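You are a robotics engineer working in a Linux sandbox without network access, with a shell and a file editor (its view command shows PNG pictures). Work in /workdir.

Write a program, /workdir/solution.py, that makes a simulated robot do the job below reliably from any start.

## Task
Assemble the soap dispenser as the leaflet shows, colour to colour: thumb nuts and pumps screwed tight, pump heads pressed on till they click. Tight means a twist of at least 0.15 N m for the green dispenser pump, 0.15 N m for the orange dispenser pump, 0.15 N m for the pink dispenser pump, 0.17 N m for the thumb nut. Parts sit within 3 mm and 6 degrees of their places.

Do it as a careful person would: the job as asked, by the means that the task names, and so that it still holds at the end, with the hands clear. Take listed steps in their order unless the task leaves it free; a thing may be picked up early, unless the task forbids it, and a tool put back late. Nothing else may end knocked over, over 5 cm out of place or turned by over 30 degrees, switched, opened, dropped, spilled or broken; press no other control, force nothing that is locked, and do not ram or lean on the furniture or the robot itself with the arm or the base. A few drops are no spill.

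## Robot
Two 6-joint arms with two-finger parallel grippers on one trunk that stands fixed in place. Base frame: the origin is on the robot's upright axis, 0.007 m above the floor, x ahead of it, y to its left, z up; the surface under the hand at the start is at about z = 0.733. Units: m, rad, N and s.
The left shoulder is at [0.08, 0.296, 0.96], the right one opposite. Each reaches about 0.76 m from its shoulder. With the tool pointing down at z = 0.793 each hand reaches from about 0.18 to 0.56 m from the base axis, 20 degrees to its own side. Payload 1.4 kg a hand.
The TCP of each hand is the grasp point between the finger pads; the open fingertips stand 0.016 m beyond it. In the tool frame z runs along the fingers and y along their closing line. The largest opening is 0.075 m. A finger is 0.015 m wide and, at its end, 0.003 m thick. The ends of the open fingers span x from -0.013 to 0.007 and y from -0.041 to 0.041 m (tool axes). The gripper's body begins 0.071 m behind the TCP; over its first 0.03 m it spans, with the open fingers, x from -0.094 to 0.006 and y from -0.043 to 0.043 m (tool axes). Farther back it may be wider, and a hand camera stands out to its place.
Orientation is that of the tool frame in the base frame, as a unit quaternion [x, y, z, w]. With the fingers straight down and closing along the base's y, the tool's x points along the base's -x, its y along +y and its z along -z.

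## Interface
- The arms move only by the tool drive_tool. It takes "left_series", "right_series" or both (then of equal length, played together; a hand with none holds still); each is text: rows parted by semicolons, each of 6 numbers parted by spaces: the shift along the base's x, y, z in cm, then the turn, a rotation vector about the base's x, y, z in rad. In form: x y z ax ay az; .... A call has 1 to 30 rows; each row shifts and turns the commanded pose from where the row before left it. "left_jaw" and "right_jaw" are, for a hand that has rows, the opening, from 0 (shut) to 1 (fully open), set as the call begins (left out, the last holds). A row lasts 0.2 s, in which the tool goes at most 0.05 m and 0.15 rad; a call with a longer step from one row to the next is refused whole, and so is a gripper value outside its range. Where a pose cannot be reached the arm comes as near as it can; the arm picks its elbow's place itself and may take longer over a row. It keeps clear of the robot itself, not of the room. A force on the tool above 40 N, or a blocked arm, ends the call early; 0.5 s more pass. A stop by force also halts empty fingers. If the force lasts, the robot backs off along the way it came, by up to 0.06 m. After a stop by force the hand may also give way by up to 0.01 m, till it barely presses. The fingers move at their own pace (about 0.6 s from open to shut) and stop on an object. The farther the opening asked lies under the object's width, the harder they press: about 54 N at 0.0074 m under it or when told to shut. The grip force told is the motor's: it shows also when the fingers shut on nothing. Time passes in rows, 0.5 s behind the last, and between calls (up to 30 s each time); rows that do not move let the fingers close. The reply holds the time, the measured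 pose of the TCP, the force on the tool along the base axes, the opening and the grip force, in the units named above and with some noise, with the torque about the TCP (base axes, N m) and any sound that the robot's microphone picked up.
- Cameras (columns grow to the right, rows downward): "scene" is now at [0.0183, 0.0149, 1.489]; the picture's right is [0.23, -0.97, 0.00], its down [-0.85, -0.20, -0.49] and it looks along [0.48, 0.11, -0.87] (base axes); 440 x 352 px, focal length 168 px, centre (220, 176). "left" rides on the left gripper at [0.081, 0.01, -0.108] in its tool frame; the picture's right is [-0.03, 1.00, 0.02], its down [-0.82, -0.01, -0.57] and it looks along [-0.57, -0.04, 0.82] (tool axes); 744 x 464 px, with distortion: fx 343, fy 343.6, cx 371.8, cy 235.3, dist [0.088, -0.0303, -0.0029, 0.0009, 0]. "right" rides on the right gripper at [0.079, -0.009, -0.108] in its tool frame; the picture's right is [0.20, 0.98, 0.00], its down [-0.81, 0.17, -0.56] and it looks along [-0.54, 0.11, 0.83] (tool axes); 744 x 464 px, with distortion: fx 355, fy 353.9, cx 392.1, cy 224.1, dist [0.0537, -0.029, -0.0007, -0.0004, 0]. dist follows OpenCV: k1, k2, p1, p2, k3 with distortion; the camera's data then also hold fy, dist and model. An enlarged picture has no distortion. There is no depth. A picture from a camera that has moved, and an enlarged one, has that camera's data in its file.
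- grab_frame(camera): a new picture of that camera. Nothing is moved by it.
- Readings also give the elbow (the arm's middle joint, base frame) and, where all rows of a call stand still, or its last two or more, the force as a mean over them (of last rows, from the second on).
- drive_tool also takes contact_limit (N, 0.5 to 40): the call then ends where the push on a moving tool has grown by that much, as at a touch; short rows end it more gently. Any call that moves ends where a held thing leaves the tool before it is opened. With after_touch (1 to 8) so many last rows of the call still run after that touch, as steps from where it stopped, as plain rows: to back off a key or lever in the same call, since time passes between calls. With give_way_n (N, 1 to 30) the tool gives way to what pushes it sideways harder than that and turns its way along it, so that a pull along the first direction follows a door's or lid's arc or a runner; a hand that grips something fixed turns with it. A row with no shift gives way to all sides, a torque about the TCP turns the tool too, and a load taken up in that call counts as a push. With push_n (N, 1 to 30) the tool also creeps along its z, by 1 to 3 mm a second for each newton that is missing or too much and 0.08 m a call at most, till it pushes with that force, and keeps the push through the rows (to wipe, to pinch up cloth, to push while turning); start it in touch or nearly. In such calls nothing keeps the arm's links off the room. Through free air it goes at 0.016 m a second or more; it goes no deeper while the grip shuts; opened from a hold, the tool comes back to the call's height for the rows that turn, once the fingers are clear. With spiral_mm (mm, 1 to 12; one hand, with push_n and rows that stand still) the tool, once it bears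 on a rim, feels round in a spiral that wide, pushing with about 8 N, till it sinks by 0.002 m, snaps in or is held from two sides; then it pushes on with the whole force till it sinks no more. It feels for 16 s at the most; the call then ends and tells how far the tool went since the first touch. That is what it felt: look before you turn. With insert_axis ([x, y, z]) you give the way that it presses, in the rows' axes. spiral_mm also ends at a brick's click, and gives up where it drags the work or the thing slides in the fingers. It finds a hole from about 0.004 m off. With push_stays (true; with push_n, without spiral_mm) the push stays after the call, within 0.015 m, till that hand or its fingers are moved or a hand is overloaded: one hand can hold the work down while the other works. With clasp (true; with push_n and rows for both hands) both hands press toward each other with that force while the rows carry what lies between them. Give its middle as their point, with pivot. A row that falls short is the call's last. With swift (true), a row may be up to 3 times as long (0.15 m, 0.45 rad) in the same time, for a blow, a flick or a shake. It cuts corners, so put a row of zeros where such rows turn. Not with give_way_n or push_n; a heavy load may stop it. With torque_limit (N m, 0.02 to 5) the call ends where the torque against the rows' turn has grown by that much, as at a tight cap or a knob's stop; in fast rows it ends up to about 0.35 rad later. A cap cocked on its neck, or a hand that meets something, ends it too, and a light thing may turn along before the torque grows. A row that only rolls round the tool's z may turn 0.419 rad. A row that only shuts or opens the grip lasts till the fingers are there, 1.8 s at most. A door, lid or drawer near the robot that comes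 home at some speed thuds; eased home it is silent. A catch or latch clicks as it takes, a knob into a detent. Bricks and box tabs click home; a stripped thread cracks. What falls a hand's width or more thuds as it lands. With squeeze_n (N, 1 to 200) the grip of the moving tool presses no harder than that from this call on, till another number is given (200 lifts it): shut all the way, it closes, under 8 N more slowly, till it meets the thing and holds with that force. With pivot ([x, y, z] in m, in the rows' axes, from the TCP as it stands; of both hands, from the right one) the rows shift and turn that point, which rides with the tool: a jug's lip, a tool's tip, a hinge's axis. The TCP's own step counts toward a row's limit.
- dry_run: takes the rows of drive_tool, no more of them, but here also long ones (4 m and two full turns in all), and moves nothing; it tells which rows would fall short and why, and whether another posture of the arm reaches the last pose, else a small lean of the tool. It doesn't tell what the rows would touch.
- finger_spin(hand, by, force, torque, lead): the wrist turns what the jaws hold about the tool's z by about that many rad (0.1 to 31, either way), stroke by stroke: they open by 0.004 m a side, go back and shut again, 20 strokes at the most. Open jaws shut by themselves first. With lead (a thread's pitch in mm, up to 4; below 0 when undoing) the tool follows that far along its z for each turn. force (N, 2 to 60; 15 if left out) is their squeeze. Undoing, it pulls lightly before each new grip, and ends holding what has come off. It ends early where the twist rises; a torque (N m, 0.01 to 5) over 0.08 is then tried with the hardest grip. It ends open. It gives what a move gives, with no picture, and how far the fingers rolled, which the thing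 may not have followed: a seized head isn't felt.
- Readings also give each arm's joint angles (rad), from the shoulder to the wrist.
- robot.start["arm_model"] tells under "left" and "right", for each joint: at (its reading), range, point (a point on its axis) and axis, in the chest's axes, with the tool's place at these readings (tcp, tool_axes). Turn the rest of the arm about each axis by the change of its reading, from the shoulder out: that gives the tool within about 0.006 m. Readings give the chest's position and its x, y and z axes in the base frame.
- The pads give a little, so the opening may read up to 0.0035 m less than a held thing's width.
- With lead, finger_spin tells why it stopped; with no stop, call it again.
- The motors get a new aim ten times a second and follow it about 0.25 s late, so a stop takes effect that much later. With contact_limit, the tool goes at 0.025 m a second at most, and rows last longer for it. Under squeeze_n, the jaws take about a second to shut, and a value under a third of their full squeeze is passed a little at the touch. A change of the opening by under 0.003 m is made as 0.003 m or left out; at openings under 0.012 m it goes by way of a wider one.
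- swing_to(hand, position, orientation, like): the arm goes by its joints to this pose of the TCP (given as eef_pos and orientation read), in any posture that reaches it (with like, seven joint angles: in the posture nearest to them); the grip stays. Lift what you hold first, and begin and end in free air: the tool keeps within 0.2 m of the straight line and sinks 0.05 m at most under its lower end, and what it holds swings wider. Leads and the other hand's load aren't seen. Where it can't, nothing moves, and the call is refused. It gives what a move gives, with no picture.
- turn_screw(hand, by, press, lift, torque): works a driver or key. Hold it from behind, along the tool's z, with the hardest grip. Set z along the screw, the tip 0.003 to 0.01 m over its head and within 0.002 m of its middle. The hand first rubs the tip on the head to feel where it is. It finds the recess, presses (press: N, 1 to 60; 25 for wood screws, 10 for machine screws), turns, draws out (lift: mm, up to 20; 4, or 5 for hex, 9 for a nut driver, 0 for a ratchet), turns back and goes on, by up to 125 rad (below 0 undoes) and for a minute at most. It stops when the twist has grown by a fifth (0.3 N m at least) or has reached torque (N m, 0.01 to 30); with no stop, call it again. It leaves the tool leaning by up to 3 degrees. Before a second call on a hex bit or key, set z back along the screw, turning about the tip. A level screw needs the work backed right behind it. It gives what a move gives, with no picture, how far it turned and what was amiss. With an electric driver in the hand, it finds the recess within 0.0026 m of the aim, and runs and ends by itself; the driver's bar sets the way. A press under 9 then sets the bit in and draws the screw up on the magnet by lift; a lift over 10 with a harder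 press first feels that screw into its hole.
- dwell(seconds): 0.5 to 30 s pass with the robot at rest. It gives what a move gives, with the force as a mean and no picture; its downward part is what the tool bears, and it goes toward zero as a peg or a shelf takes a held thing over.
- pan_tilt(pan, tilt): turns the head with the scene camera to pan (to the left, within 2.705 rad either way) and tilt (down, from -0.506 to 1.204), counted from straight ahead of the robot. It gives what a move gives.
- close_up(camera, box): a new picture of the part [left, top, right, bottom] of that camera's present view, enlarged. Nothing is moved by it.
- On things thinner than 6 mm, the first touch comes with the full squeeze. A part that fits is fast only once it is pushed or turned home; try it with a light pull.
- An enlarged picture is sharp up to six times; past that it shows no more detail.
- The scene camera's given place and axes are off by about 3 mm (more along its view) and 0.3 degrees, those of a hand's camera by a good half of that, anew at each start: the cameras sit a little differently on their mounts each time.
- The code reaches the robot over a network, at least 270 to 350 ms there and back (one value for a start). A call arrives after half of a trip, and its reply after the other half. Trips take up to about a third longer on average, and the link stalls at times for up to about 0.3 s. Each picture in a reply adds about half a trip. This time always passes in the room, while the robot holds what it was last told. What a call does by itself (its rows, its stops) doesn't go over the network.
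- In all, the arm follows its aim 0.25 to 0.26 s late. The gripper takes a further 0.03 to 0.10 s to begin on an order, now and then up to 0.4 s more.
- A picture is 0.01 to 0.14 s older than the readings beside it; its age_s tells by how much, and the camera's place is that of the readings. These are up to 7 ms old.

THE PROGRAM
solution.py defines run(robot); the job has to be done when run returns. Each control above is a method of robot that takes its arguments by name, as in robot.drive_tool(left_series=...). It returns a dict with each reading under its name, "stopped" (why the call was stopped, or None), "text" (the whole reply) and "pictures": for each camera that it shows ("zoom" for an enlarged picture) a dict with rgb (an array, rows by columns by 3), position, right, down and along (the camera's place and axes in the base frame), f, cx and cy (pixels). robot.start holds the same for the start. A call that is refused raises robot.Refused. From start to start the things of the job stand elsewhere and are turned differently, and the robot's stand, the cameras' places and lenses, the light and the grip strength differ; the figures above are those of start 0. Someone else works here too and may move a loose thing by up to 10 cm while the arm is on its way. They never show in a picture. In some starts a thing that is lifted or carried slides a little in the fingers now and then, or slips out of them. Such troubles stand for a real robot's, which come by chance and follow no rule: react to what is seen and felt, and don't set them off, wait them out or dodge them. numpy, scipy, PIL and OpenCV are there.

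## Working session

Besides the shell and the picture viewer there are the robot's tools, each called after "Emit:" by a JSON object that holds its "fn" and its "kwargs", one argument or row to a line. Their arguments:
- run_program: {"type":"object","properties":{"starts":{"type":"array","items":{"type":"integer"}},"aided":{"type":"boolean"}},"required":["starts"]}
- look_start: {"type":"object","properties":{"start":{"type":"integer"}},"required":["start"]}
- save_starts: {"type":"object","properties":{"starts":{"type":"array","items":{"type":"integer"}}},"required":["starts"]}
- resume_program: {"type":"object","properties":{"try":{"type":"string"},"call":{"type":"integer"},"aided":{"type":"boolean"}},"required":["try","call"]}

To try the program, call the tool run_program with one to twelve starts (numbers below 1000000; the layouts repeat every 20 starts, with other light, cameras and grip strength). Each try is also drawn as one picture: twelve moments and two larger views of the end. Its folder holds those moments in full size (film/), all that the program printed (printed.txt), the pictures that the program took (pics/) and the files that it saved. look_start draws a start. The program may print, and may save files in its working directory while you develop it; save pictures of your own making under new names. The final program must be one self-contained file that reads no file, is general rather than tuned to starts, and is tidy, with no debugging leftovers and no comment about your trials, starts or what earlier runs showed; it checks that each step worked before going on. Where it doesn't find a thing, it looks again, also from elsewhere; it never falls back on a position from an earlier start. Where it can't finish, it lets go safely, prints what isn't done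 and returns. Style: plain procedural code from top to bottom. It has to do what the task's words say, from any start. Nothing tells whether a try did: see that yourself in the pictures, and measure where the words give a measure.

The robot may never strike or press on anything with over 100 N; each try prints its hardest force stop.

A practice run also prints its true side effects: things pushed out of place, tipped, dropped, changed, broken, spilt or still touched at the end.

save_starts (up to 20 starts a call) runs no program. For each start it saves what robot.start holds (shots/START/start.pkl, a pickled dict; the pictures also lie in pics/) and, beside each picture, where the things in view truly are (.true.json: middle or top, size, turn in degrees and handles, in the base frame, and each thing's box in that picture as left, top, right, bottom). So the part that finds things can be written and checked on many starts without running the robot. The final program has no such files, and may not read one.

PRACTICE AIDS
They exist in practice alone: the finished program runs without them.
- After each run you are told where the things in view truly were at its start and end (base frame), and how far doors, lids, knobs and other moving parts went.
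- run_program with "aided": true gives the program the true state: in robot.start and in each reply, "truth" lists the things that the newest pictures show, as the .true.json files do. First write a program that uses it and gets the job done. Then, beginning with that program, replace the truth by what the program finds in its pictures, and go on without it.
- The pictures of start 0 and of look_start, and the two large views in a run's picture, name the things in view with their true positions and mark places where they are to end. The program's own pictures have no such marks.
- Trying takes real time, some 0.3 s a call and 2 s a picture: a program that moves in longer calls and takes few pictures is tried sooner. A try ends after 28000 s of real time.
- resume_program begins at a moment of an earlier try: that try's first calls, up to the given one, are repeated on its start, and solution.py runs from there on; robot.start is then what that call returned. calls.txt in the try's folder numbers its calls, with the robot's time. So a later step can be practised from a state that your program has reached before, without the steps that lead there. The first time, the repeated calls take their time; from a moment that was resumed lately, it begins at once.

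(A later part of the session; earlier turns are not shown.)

View /tmp/a.png

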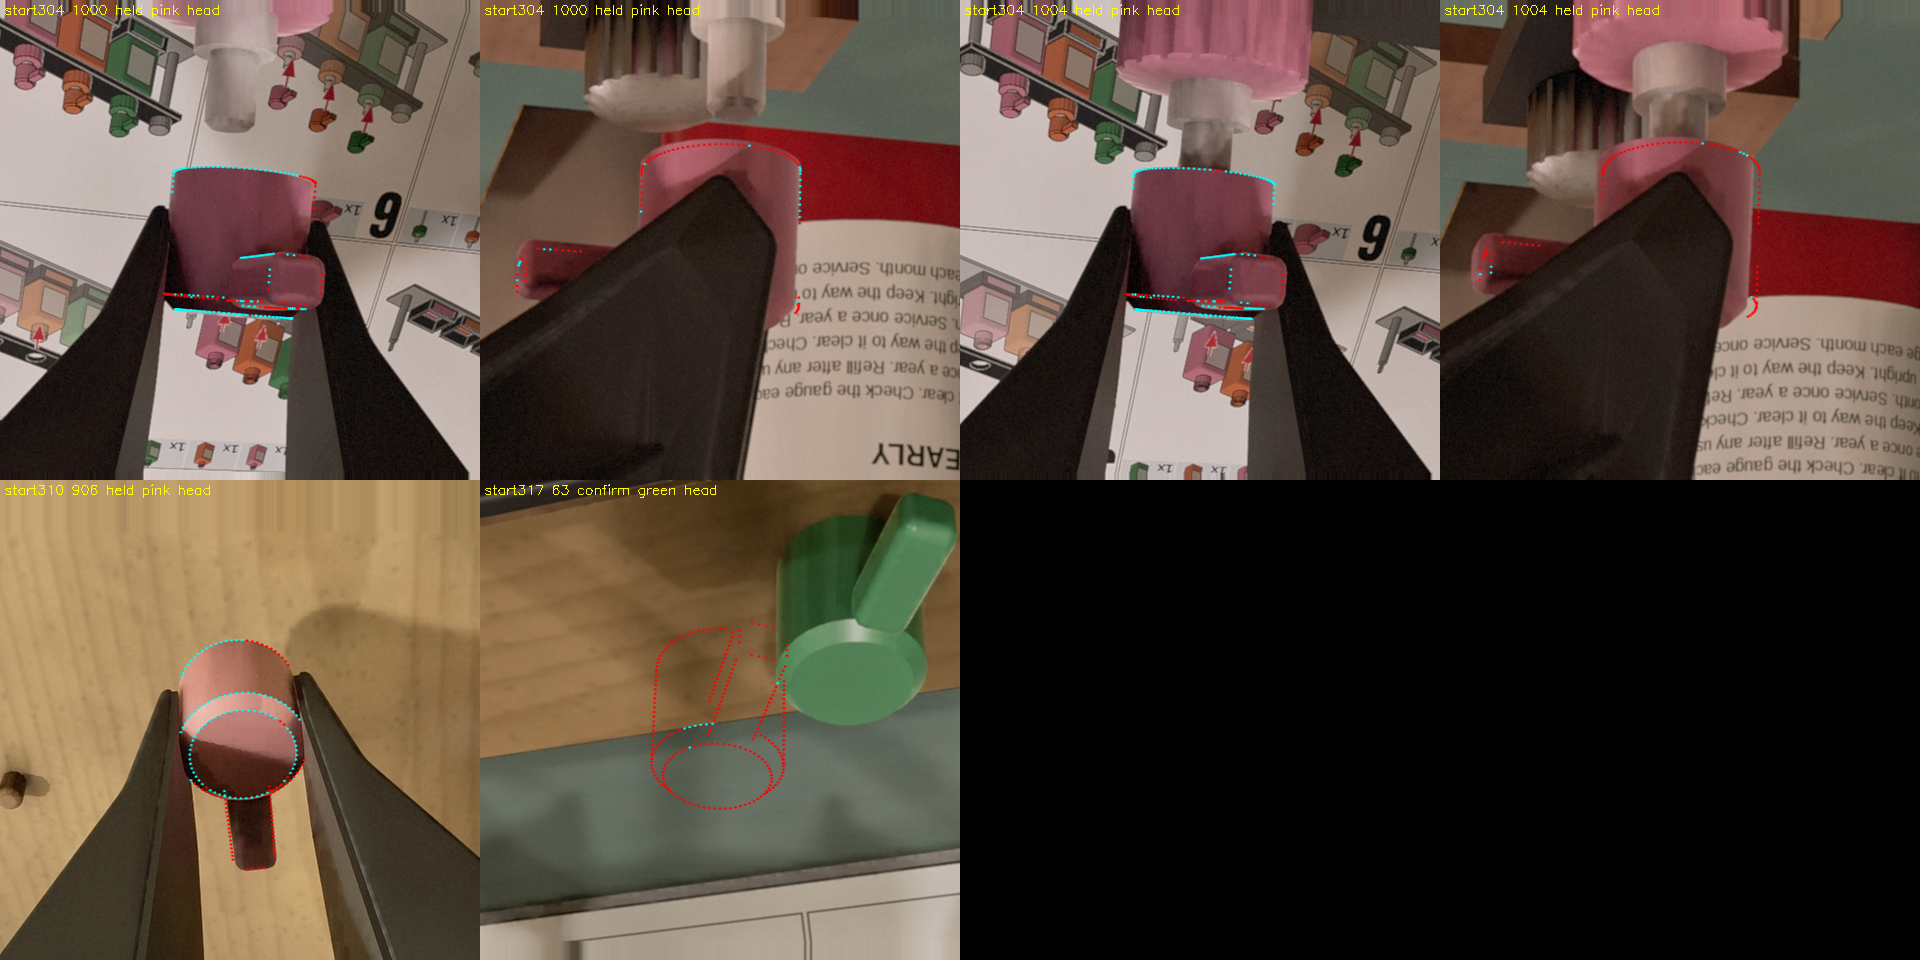

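```bash
cd /workdir; wc src/*.py; cat src/h_job.py
```

```text
   141    673   4421 src/a_kin.py
   132    959   6856 src/b_model.py
   265   1950  14060 src/c_vis.py
   541   3557  27222 src/d_arm.py
   269   2049  14867 src/e_plan.py
   482   3286  25813 src/f_find.py
   199   1297  10052 src/g_hand.py
   300   1783  14361 src/h_job.py
  2329  15554 117652 total


# ---------------------------------------------------------------- fitting parts

STEPS = ("bottle", "bar", "nut", "pump", "head")
PITCHES = {"nut": 0.001, "pump": 0.003}
TIGHT = 0.17


def counterpart(part):
    below = {"pump": "bottle", "head": "pump"}.get(part["kind"])
    return next((p for p in parts_of(below) if p["paint"] == part["paint"]), None)


def centred(part, seat):
    """The seat moved over the part's counterpart, which has some play in its pocket."""
    below = counterpart(part)
    return seat if below is None else shifted(seat, (below["T"] - seat)[:3, 3] * [1, 1, 0])


def seat_under(part):
    """The seat on which the part rests upright, turned as the part is if its shape allows that; or None."""
    for seat in seats_of(part):
        off = (part["T"] - seat)[:3, 3]
        if np.hypot(*off[:2]) < 0.0035 and -0.003 < off[2] < kit(DROPS[part["kind"]][1] + 2.5) and part["T"][2, 2] > 0.99:
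            return seat @ spin(np.pi * (part["T"][0, 0] < 0 and part["kind"] != "head"))
    return None


def confirm_seated(robot, hand, part, seat):
    """Look at a part that has been left on its seat and return its height over it."""
    confirm(robot, hand, part, without_spin(part, spread([0.0007, 0.0007, 0.002], [0.5, 0.5, 2])))
    part["fitted"] = seat_under(part) is not None
    require(part["fitted"], "it doesn't sit on its seat")
    return part["T"][2, 3] - seat[2, 3]


def check_pair(robot, hand, seat):
    """Measure the held part and the counterpart under it; returns the seat as it then stands."""
    part = ARM[hand]["held"]
    views, below = check_in_hand(robot, hand), counterpart(part)
    if below is not None:
        before = below["T"]
        below["T"] = shifted(below["T"], (seat - below["T"])[:3, 3] * [0.5, 0.5, 0])
        fit = align(views, bodies(), [index_of(below)], [below], middle_of(below), spread(0.0007, 0)[:, :2])
        trace("below", below, fit, gap(before, below["T"]))
    return centred(part, seat)


def round_about(attempt, step):
    """Level offsets that cover a widening patch."""
    return step * np.sqrt(attempt) * np.array([np.cos(2.4 * attempt), np.sin(2.4 * attempt), 0])


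def lower_into(robot, hand, seat, rim, points):
    """Lower the held part till its points have passed a rim that high over its seat, trying round about where it catches."""
    part = ARM[hand]["held"]
    for attempt in range(10):
        slide(robot, hand, holding_at(hand, shifted(centred(part, seat), (rim + 0.007) * UP)), 0.004)
        P, aside = check_pair(robot, hand, seat), round_about(attempt, 0.0009)
        above, inside = (shifted(P, aside + (rim + height) * UP) for height in (0.005, -0.012))
        settle(robot, hand, holding_at(hand, above), points=apply(above, points), upright=0.2)
        for shaken in (False, True):
            if shaken:
                shake(robot, hand, holding_at(hand, shifted(inside, -0.003 * UP)))
            else:
                slide(robot, hand, holding_at(hand, inside), 0.003)
            show(hand, part, P, "lower %d" % attempt)
            off = apply(part["T"], points) - apply(P, points)
            if off[:, 2].max() < rim - 0.005 and np.linalg.norm(off[:, :2], axis=1).max() < 0.0045:
                return True
    return False


def engage(robot, hand, seat):
    """Peck with the held part till it drops over the rim of its counterpart, leading each peck by the earlier misses."""
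    part, lead = ARM[hand]["held"], np.zeros(3)
    rim, rest = kit(DROPS[part["kind"]])
    slide(robot, hand, holding_at(hand, shifted(centred(part, seat), (rim + 0.005) * UP)), 0.004)
    P = check_pair(robot, hand, seat)
    for attempt in range(9):
        target = shifted(P, round_about(max(attempt - 1, 0), 0.0007) + rim * UP)
        for _ in range(4):
            peck(robot, hand, holding_at(hand, shifted(target, lead)))
            off = gap(target, part["T"])[:3]
            show(hand, part, P, "peck %d %s" % (attempt, fm(lead[:2] * 1000)))
            if off[2] < (rest - rim) / 2:
                break
            lead = np.clip(lead - off * [0.5, 0.5, 0], -0.004, 0.004)
        P = check_pair(robot, hand, seat)
        off = gap(P, part["T"])
        trace("engaged?", fg(off))
        if off[2] < (rim + rest) / 2 and np.hypot(*off[:2]) < 0.0025:
            return True
    return False


def press_home(robot, hand, seat, most):
    """Press the held head down harder and harder, unless it starts to slip aside; True once it has clicked."""
    part, q = ARM[hand]["held"], joints(hand)
    start = part["T"]
    for force in range(6, most + 1, 3):
        push(robot, hand, q + strain(hand, q, -force * UP), 2)
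        show(hand, part, seat, "press %d" % force)
        clicked = "snap" in ARM[hand]["said"] or "click" in ARM[hand]["said"]
        if clicked or np.hypot(*gap(start, part["T"])[:2]) > 0.004 or np.linalg.norm(ARM[hand]["wrench"][:3]) > 32:
            break
    push(robot, hand, joints(hand), 5)
    if not clicked:
        check_in_hand(robot, hand)
    return clicked or seat_under(part) is not None and part["T"][2, 3] < seat[2, 3] + 0.003


def put_on_seat(robot, hand, seat):
    part = ARM[hand]["held"]
    kind, (rim, rest) = part["kind"], kit(DROPS[part["kind"]])
    require(carry_over(robot, hand, seat, RISES[kind], True), "it has slid too far in the fingers")
    if kind in ("bottle", "bar"):
        points = kit([[-POST_X, 0, 0], [POST_X, 0, 0]]) if kind == "bar" else np.zeros((1, 3))
        require(lower_into(robot, hand, seat, rim, points), "it doesn't go into its seat")
        for _ in range(3):
            slide(robot, hand, holding_at(hand, shifted(seat, -0.003 * UP)), 0.004)
            show(hand, part, seat, "down")
            if apply(part["T"], points)[:, 2].max() < seat[2, 3] + 0.002:
                break
            shake(robot, hand, holding_at(hand, shifted(seat, -0.003 * UP)))
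    else:
        require(kind != "pump" or lower_into(robot, hand, seat, kit(52), kit([[0, 0, -43]])), "its tube misses the neck")
        require(engage(robot, hand, seat), "it doesn't go onto its seat")
    if kind == "head":
        require(press_home(robot, hand, seat, 27) or engage(robot, hand, seat) and press_home(robot, hand, seat, 36),
                "it doesn't click")
        rest = 0
    part["T"] = part["last"] = shifted(centred(part, seat), rest * UP)
    part["turned"] = 0
    let_go(robot, hand, part)
    confirm_seated(robot, hand, part, seat)


def turn_by_strokes(robot, part, angle, whim):
    """Turn a part on its thread, clockwise for a negative angle. Returns its height, and whether it came up tight.

    Once a quick, light stroke meets resistance, two slow ones with the full grip have to be stopped at once as well."""
    seat = centred(part, seat_under(part))
    strokes = plan_strokes(part, seat, 0.012, whim)
    require(strokes is not None, "no hand can turn it")
    hand, G, width, sweep = strokes
    way, top = np.sign(angle), kit(DROPS[part["kind"]][1])
    G = spin(-sweep * (way > 0)) @ G
    opening = come_near(robot, hand, part, pose(part["T"][:3, 3]) @ G, width)
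    height, axis = confirm_seated(robot, hand, part, seat), pose(seat[:3, 3])
    turned, stops, twist, short = 0, 0, 2 * TIGHT, min(sweep, 0.6)
    T = shifted(axis, np.clip(height, 0, top) * UP) @ G
    slide(robot, hand, way_out(hand, T, opening)[0], jaw=opening)
    slide(robot, hand, T, 0.005)
    for _ in range(int(abs(angle) / sweep) + 14):
        require(settle(robot, hand, T, 0.0012 if stops else 0.0022, upright=1) < 0.005, "the hand doesn't get round it")
        grip(robot, hand, part, width, 200 if stops or way > 0 else 32)
        start = tool(hand)
        if stops:
            swing(robot, hand, start, axis, -short, step=0.04, torque_limit=twist)
        else:
            swing(robot, hand, start, axis, way * sweep, -2 * way, torque_limit=0.2 if way < 0 else 1.0)
        stopped, done = way < 0 and "torque" in ARM[hand]["stop"], (way * gap(start, tool(hand))[5] + 0.5) % (2 * np.pi) - 0.5
        twist = max(twist - 0.03 * (stops > 0 and done > 0.33), 1.4 * TIGHT)
        turned, stops = turned + done, stopped * (stops * (done < 0.33) + 1)
        part["turned"] -= way * done
        height = np.clip(height + way * PITCHES[part["kind"]] * done / (2 * np.pi), 0, top)
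        trace("stroke", stops, np.degrees(done), np.degrees(turned), fg(gap(T, start)), fg(gap(swung(T, axis, way * done), tool(hand))), ROB.get("Mz"), truth_of(part))
        if stops == 3 or turned > abs(angle):
            break
        here = swung(T, axis, way * done)
        T = shifted(axis, height * UP) @ spin(-min(sweep - short, 0.7) * (stops == 2)) @ G
        set_jaw(robot, hand, opening)
        back = (-way * gap(here, T)[5] + 1) % (2 * np.pi) - 1
        swing(robot, hand, swung(T, axis, way * back), axis, -way * back)
    part["T"] = shifted(seat, height * UP)
    let_go(robot, hand, part)
    return confirm_seated(robot, hand, part, seat), stops == 3


def screw_tight(robot, part, whim):
    thread = 2 * np.pi * kit(DROPS[part["kind"]][1]) / PITCHES[part["kind"]]
    height, tight = turn_by_strokes(robot, part, -1.2 * thread - 8, whim)
    if tight and height > 0.0028 and part["turned"] < 0.65 * thread:
        turn_by_strokes(robot, part, thread - 2 * np.pi * height / PITCHES[part["kind"]] + 5, whim)
        part["fitted"] = False
        raise RuntimeError("it jammed above its seat")
    require(tight, "it doesn't come up tight")


def move_on(robot, part, whim, direct=True):
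    """Pick a part up and put it on its seat, or down on the way there for another grasp."""
    hand, G, width, place, is_seat = choose_move(part, whim, direct)
    trace("do", part["name"], hand, is_seat, "lean", np.degrees(np.arctan2(-G[2, 0], -G[2, 2])), mine(dict(part, T=place)))
    tilting = rights_itself(part)
    pick_up(robot, hand, part, G, width)
    if is_seat:
        put_on_seat(robot, hand, place)
    else:
        put_down(robot, hand, place, tilting)


def is_home(part):
    """Whether a part rests where it belongs; a head has to be down on its pump as well."""
    seat = seat_under(part)
    if seat is None or part["kind"] in PITCHES:
        return seat is not None
    off = gap(seat, part["T"])
    return off[2] < 0.003 and (abs(off[5]) < 0.09 or part["kind"] == "head")


def fit_part(robot, part, whim):
    for _ in range(6):
        if not part["fitted"]:
            require(locate(robot, part), "it isn't to be found")
            part["fitted"] = is_home(part)
        if not part["fitted"]:
            move_on(robot, part, whim)
    part["fitted"] = part["fitted"] and is_home(part)
    require(part["fitted"], "it hasn't reached its seat")
    if part["kind"] in PITCHES:
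        screw_tight(robot, part, whim)
    seat = seat_under(part)
    part.update(T=pose([*part["T"][:2, 3], seat[2, 3]]) @ spin(rotvec(part["T"][:3, :3])[2]), done=True, landmark=True)


def fetch_early(robot, part, whim):
    """Bring a small part out to the front if the growing assembly would shut it in."""
    for looked in (False, True):
        if part["T"] is None or looked:
            require(locate(robot, part), "it isn't to be found")
        earlier = [dict(p, T=seat) for p in WORLD["parts"] if STEPS.index(p["kind"]) < STEPS.index(part["kind"])
                   for seat in seats_of(p)]
        loose = WORLD["parts"]
        now = taking_costs(part).min()
        WORLD["parts"] = earlier + [part]
        later = taking_costs(part).min()
        WORLD["parts"] = loose
        trace("early", part["name"], now, later)
        if later < now + 3:
            return
    move_on(robot, part, whim, direct=False)


# ---------------------------------------------------------------- the job

def stand_back(robot):
    """Lay aside what the hands hold and take the arms out of the way."""
    for hand, arm in sorted(ARM.items(), key=lambda item: item[1]["held"] is not None):
        for attempt in range(3 * ("rest" in arm)):
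            try:
                if arm["held"] is not None and attempt < 2:
                    lay_aside(robot, hand)
                elif arm["jaw"] < 0.001 or clearance(hand, joints(hand)[None], obstacles())[0] < 0.012:
                    let_go(robot, hand, arm["held"])
                if park(robot, hand):
                    break
                slide(robot, hand, stepped_clear(hand, tool(hand), 0.03 * UP, arm["opening"]))
            except (RuntimeError, robot.Refused) as trouble:
                print("Standing back:", trouble)
                trace("TROUBLE standing back", trouble)


def work_through(robot, parts, action, patience):
    """Do an action to each of the parts, the hindmost first, and come back to those that give trouble."""
    troubles = {id(part): 0 for part in parts}
    while parts and min(troubles[id(p)] for p in parts) < patience:
        part = min(parts, key=lambda p: (troubles[id(p)] // 2, 1 if p["T"] is None else -p["T"][1, 3]))
        try:
            action(robot, part, 0.4 * max(troubles[id(part)] - 1, 0))
            parts = [p for p in parts if p is not part]
            save_state(action.__name__[:3] + "_" + part["name"].replace(" ", "_") + str(len(parts)))
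        except (RuntimeError, robot.Refused) as trouble:
            print("Trouble with the %s: %s" % (part["name"], trouble))
            trace("TROUBLE", part["name"], trouble)
            troubles[id(part)] += 1
            stand_back(robot)
            survey(robot)
    return not parts


def run(robot):
    robot = Spy(robot); tie_truth(robot)
    wake(robot)
    try:
        get_bearings(robot)
        for hand in reversed(HANDS):
            park(robot, other_hand(hand))
            require(calibrate(robot, hand), "the %s hand can't make out the board" % hand)
        save_state("cal")
        work_through(robot, parts_of("nut") + parts_of("head"), fetch_early, 3)
        for kind in STEPS:
            require(work_through(robot, parts_of(kind), fit_part, 9), "not every %s could be fitted" % kind)
    except (RuntimeError, robot.Refused) as trouble:
        print("Stopped:", trouble)
    stand_back(robot)
    undone = [p["name"] for p in WORLD["parts"] if not p["done"]] if WORLD["parts"] else ["everything"]
    print("Not done: " + ", ".join(undone) if undone else "The dispenser is assembled.")
    save_state("end"); keep("final", overview(robot))
```

```bash
cd /workdir; cat src/g_hand.py; sed -n '/^def drive/,/^def settle/p' src/d_arm.py
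```

```text
# ---------------------------------------------------------------- handling parts

def hand_views(robot, hand, part):
    """A whole picture, which also tells where the hand is, and the closest ones of a part that both hands can take."""
    whole, close = locate_hand(robot, hand, part), []
    for h, margin, most in [(hand, 100, 3.5)] + [(other_hand(hand), 45, 6)] * (ARM[other_hand(hand)]["watched"] is part):
        uv = project(dict(ARM[h]["lens"], T=true_camera(h, CALIBRATION["x"])), apply(part["T"], part["outline"]))[0]
        zoom = min(np.min(ARM[h]["frame"] / (np.ptp(uv, axis=0) + margin)), most)
        middle = apply(part["T"], (part["outline"].min(0) + part["outline"].max(0)) / 2)
        close.append(whole if zoom < 1.5 and h == hand else hand_picture(robot, h, middle, max(zoom, 1)))
    return whole, close


def confirm(robot, hand, part, root):
    """Refine the pose of a part in front of the hand; it is an error if the part's place shows and is empty."""
    before, (whole, close) = part["T"], hand_views(robot, hand, part)
    fit = align(close, bodies(), [index_of(part)], [part], middle_of(part), root)
    weigh_pixels(whole, part)
    covered = coverage(whole, part)
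    trace("seen", part, dict(fit, covered=covered), gap(before, part["T"]))
    keep("confirm " + part["name"], *([whole] + close)[-2:])
    if fit["count"] < 25:
        part["T"] = before
    elif fit["found"] + 0.3 * min(covered, 0.6) < (0.33 if part["paint"] == CHROME else 0.45) or fit["far"] > 5:
        part.update(T=before, sure=False, landmark=False, fitted=False)
        raise RuntimeError("it isn't where it was expected")
    part["last"] = part["T"]


def check_in_hand(robot, hand):
    """Measure how the held part lies between the pads, where it may have slid or swung."""
    part = ARM[hand]["held"]
    whole, close = hand_views(robot, hand, part)
    before, sight, fits = part["T"], np.r_[unit(middle_of(part) - whole["T"][:3, 3]), 0, 0, 0], []
    for shift, turn, depth, handicap in ((0.001, 2.5, 0.002 * (len(close) - 1), 0), (0.005, 4 * len(close), 0.005, 0.03)):
        part["T"] = before
        root = np.kron(np.eye(2), tool(hand)[:3, :3]) @ spread([shift, 0.0005, shift], [0.7, turn, 0.7])
        root = np.c_[root - np.outer(sight, sight @ root), depth * sight,
                     np.r_[0, 0, 0, before[:3, 2] * np.radians(turn) * (part["kind"] != "bar")]]
        fit = align(close, bodies(), [index_of(part)], [part], tool(hand)[:3, 3], without_spin(part, root))
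        fits.append((fit["score"] - handicap, fit["found"], part["T"]))
        trace("held", part, fit, gap(part["in_hand"], inv(tool(hand)) @ part["T"]))
    _, found, part["T"] = max(fits, key=lambda fit: fit[0])
    keep("held " + part["name"], *([whole] + close)[-2:])
    require(found > 0.25, "it can't be made out in the hand")
    part["in_hand"] = inv(tool(hand)) @ part["T"]
    return close


def go_to(robot, hand, T):
    q, room = solve(hand, T)
    require(room > -0.06 and travel(robot, hand, q), "there is no way for the %s hand" % hand)


def grip(robot, hand, part, width, force=200):
    set_jaw(robot, hand, 0, squeeze_n=force)
    trace("grip", ARM[hand]["opening"] * 1000, width * 1000)
    if ARM[hand]["opening"] < width / 3:
        part.update(fitted=False, sure=False, ruled_out=[middle_of(part)], T=None)
    require(-0.0045 < ARM[hand]["opening"] - width < 0.0025, "the fingers didn't close on it as they should")


def between_pads(H, G):
    """A part's pose H in the tool frame after the closing pads have centred it and set it straight."""
    H = shifted(H, [0, -apply(H, G[:3, 3])[1], 0])
    return pose(R=rot(np.cross(H[:3, 2], unit(H[:3, 2] * [1, 0, 1])))) @ H


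def jaw_for(hand, T, width, part):
    """An opening round a part that leaves the fingers some room on their outer sides too."""
    rooms = np.array([JAW_ROOM, 0.012, 0.009, 0.006])
    gaps = [leeway(hand, T[None], width + room, obstacles(part))[0] for room in rooms]
    return width + rooms[np.argmax(np.minimum(gaps, rooms / 2 - 0.004) + rooms / 8)]


def way_out(hand, T, opening):
    """A near and a farther pose by which the open hand leaves a grasp or comes to it."""
    near = stepped_clear(hand, T, -0.022 * T[:3, 2], opening)
    return near, stepped_clear(hand, near, 0.02 * UP - 0.01 * T[:3, 2], opening)


def come_near(robot, hand, part, T, width):
    """Bring the open hand to hover before a grasp; returns the opening with which to go on."""
    require(park(robot, other_hand(hand)), "the other arm can't make way")
    opening = jaw_for(hand, T, width, part)
    far = way_out(hand, T, opening)[1]
    set_jaw(robot, hand, opening + 0.014 * (leeway(hand, far[None], opening + 0.014, obstacles())[0] > 0.003))
    go_to(robot, hand, far)
    return opening


def pick_up(robot, hand, part, G, width):
    opening = come_near(robot, hand, part, part["T"] @ G, width)
    confirm(robot, hand, part, resting_doubt(part, 0.002, 2.4))
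    slide(robot, hand, way_out(hand, part["T"] @ G, opening)[0], 0.005, opening)
    confirm(robot, hand, part, resting_doubt(part, 0.001, 1.2))
    slide(robot, hand, part["T"] @ G, 0.005)
    part.update(sure=False, landmark=False, fitted=False, origin=part["T"], grasp=G)
    require(settle(robot, hand, part["T"] @ G, 0.0012, upright=1) < 0.0035, "the hand doesn't get round it")
    grip(robot, hand, part, width)
    part["in_hand"] = between_pads(inv(tool(hand)) @ part["T"], G)
    ARM[hand]["held"] = part
    under_deck = DECK_EDGE + 0.008 - apply(inv(WORLD["base"]) @ part["T"], part["outline"])[:, 0].min()
    if under_deck > 0:
        slide(robot, hand, shifted(tool(hand), 0.005 * UP + under_deck * WORLD["base"][:3, 0]), 0.005)
    lift, guided = UP * lift_from(part, part["T"]), part["T"][2, 3] > 0.04
    slide(robot, hand, shifted(tool(hand), lift) if guided else stepped_clear(hand, tool(hand), lift, width))
    check_in_hand(robot, hand)


def holding_at(hand, P):
    return P @ inv(ARM[hand]["held"]["in_hand"])


def carry_over(robot, hand, P, rise, watched=False):
    """Take the held part over the place P, if it can still be put there as it now lies in the hand."""
    arm = ARM[hand]
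    go_to(robot, hand, holding_at(hand, shifted(P, rise * UP)))
    if watched:
        watch(robot, hand)
    check_in_hand(robot, hand)
    q, room = solve(hand, holding_at(hand, P))
    clear = distances(obstacles(arm["held"]), *arm_balls(hand, q[None], arm["opening"]))[0]
    trace("over", room, clear * 1000)
    return room > -0.02 and clear > -0.002


def let_go(robot, hand, part):
    """Ease off, open the fingers and draw them back."""
    arm = ARM[hand]
    arm["held"] = None
    drive(robot, hand, [joints(hand) + arm["bias"]])
    if arm["jaw"] < 0.001:
        set_jaw(robot, hand, jaw_for(hand, tool(hand), arm["opening"], part) if part else arm["opening"] + JAW_ROOM)
    for T in way_out(hand, tool(hand), arm["jaw"]):
        slide(robot, hand, T)


def put_down(robot, hand, P, tilting=False):
    """Set the held part down at a resting pose, or tilted so that it drops into that pose."""
    part = ARM[hand]["held"]
    Q = set_down(part, P, inv(part["in_hand"])[None])[0] @ part["in_hand"] if tilting else P
    carry_over(robot, hand, Q, lift_from(part, P))
    for height in (lift_from(part, P) - 0.007, 0.005)[part["kind"] != "pump":]:
        above = shifted(Q, height * UP)
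        slide(robot, hand, holding_at(hand, above), 0.005)
        settle(robot, hand, holding_at(hand, above), 0.0015, apply(above, [0, 0, part["outline"][:, 2].min()]))
    slide(robot, hand, holding_at(hand, shifted(Q, -0.002 * UP)), 0.003)
    show(hand, part, Q, "put")
    part.update(T=P, last=P, sure=False)
    let_go(robot, hand, part)


def lay_aside(robot, hand):
    """Set the held part down on a free place that suits the way it is held, or else where it came from."""
    arm, part = ARM[hand], ARM[hand]["held"]
    slide(robot, hand, shifted(tool(hand), RISES[part["kind"]] * UP))
    for held in (inv(part["in_hand"]), part["grasp"]):
        place = plan_stopover(part, hand, held, arm["opening"])
        if place is not None:
            return put_down(robot, hand, place, rights_itself(part))
    return put_down(robot, hand, part["origin"])


def shake(robot, hand, T):
    """Circle a little round a pose, so that a chamfer can draw the held part in."""
    angles = np.linspace(0, 2.5 * np.pi, 8)
    circle = [shifted(T, r * np.array([np.cos(a), np.sin(a), 0])) for a, r in zip(angles, [0.002] * 7 + [0])]
    drive(robot, hand, led(hand, solve(hand, np.array(circle))[0]))


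def peck(robot, hand, T):
    """Lift the tool a little, bring it down to a pose with each joint coming from its usual side, and bear on lightly."""
    here, q, above = solve(hand, np.array([shifted(tool(hand), (T[2, 3] + 0.004 - tool(hand)[2, 3]) * UP), T,
                                           shifted(T, 0.006 * UP)]))[0]
    back = np.where(np.abs(above - q) * LEVERS > 0.0015, above - q, 0.0015 / LEVERS)
    aims = led(hand, [here] + [q + share * back for share in (1, 1, 0.6, 0.3, 0)])
    drive(robot, hand, aims + [aims[-1] + strain(hand, q, -force * UP) for force in (1.5, 3.5, 6, 6, 2.5)])


def push(robot, hand, aim, rows=3):
    """Ramp the aims up to, or down from, a strain against something that holds the hand."""
    drive(robot, hand, np.linspace(ARM[hand]["aim"], aim + ARM[hand]["bias"], rows + 1)[1:])


def swung(T, P, angle):
    """A pose carried round the upright axis of P."""
    return P @ spin(angle) @ inv(P) @ T


def swing(robot, hand, T, P, angle, force=0.0, step=0.25, **options):
    """Carry the tool from pose T round the axis of P, bearing down with a force."""
    turns = np.linspace(0, angle, int(abs(angle) / step) + 2)[1:]
    path, room = solve(hand, np.array([swung(T, P, a) for a in turns]))
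    path = path[np.minimum.accumulate(room) > -0.03]
    aims = [aim + strain(hand, q, -force * UP) for aim, q in zip(led(hand, path), path)]
    return len(path) > 0 and drive(robot, hand, aims, swift=True, **options)
def drive(robot, hand, aims, jaw=None, **options):
    """Send the motors through these joint aims, a row or more for each.

    False if the arm's reach or a torque limit ended the move; any other stop is an error."""
    arm, rows = ARM[hand], []
    for aim in aims:
        aim = np.clip(aim, np.maximum(JOINT_LOW, [-9, -9, -1.2, -9, -9, -9]) + 0.005, JOINT_HIGH - 0.005)
        count = 1
        while True:
            poses = fk(hand, np.linspace(arm["aim"], aim, count + 1))
            steps = np.array([gap(a, b) for a, b in zip(poses, poses[1:])])
            excess = max(np.linalg.norm(steps[:, :3], axis=1).max() / 0.035, np.linalg.norm(steps[:, 3:], axis=1).max() / 0.145,
                         np.abs(aim - arm["aim"]).max() / count / 0.2) / (2.5 if options.get("swift") else 1)
            if excess <= 1:
                break
            count = max(count + 1, int(count * excess))
        rows += ["%.4f %.4f %.4f %.6f %.6f %.6f" % (*(s[:3] * 100), *s[3:]) for s in steps]
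        arm["aim"] = aim
    if jaw is not None:
        arm["jaw"] = float(np.clip(jaw, 0, FULL_OPENING))
        options[hand + "_jaw"] = arm["jaw"] / FULL_OPENING
    for first in range(0, len(rows), 30):
        reply = robot.drive_tool(**{hand + "_series": ";".join(rows[first:first + 30])}, **options)
        take_readings(reply)
        arm.update(said=reply["text"], stop=str(reply["stopped"]))
        trace("drive", hand, reply)
        if reply["stopped"] or "out of reach" in reply["text"]:
            arm["aim"], stop = arm["q"], arm["stop"]
            if "left the tool" in stop and arm["held"] is not None:
                arm["held"].update(T=None, last=arm["held"]["T"])
                arm["held"] = None
            restate_aims(robot)
            require(not reply["stopped"] or "torque" in stop and "torque_limit" in options, stop)
            return False
    return True


def led(hand, path):
    """Aims that take the joints along a path in spite of their friction and play."""
    aims, last = [], joints(hand)
    ahead = np.clip(ARM[hand]["aim"] - last - ARM[hand]["bias"], -0.5 * FRICTION, 0.5 * FRICTION)
    for q in path:
        moves = np.abs(q - last) * LEVERS > 0.0003
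        ahead, last = np.where(moves, np.sign(q - last) * FRICTION, ahead), np.where(moves, q, last)
        aims.append(last + ahead + ARM[hand]["bias"])
    return aims


def settle(robot, hand, T, tolerance=0.0007, points=None, upright=0.4):
```

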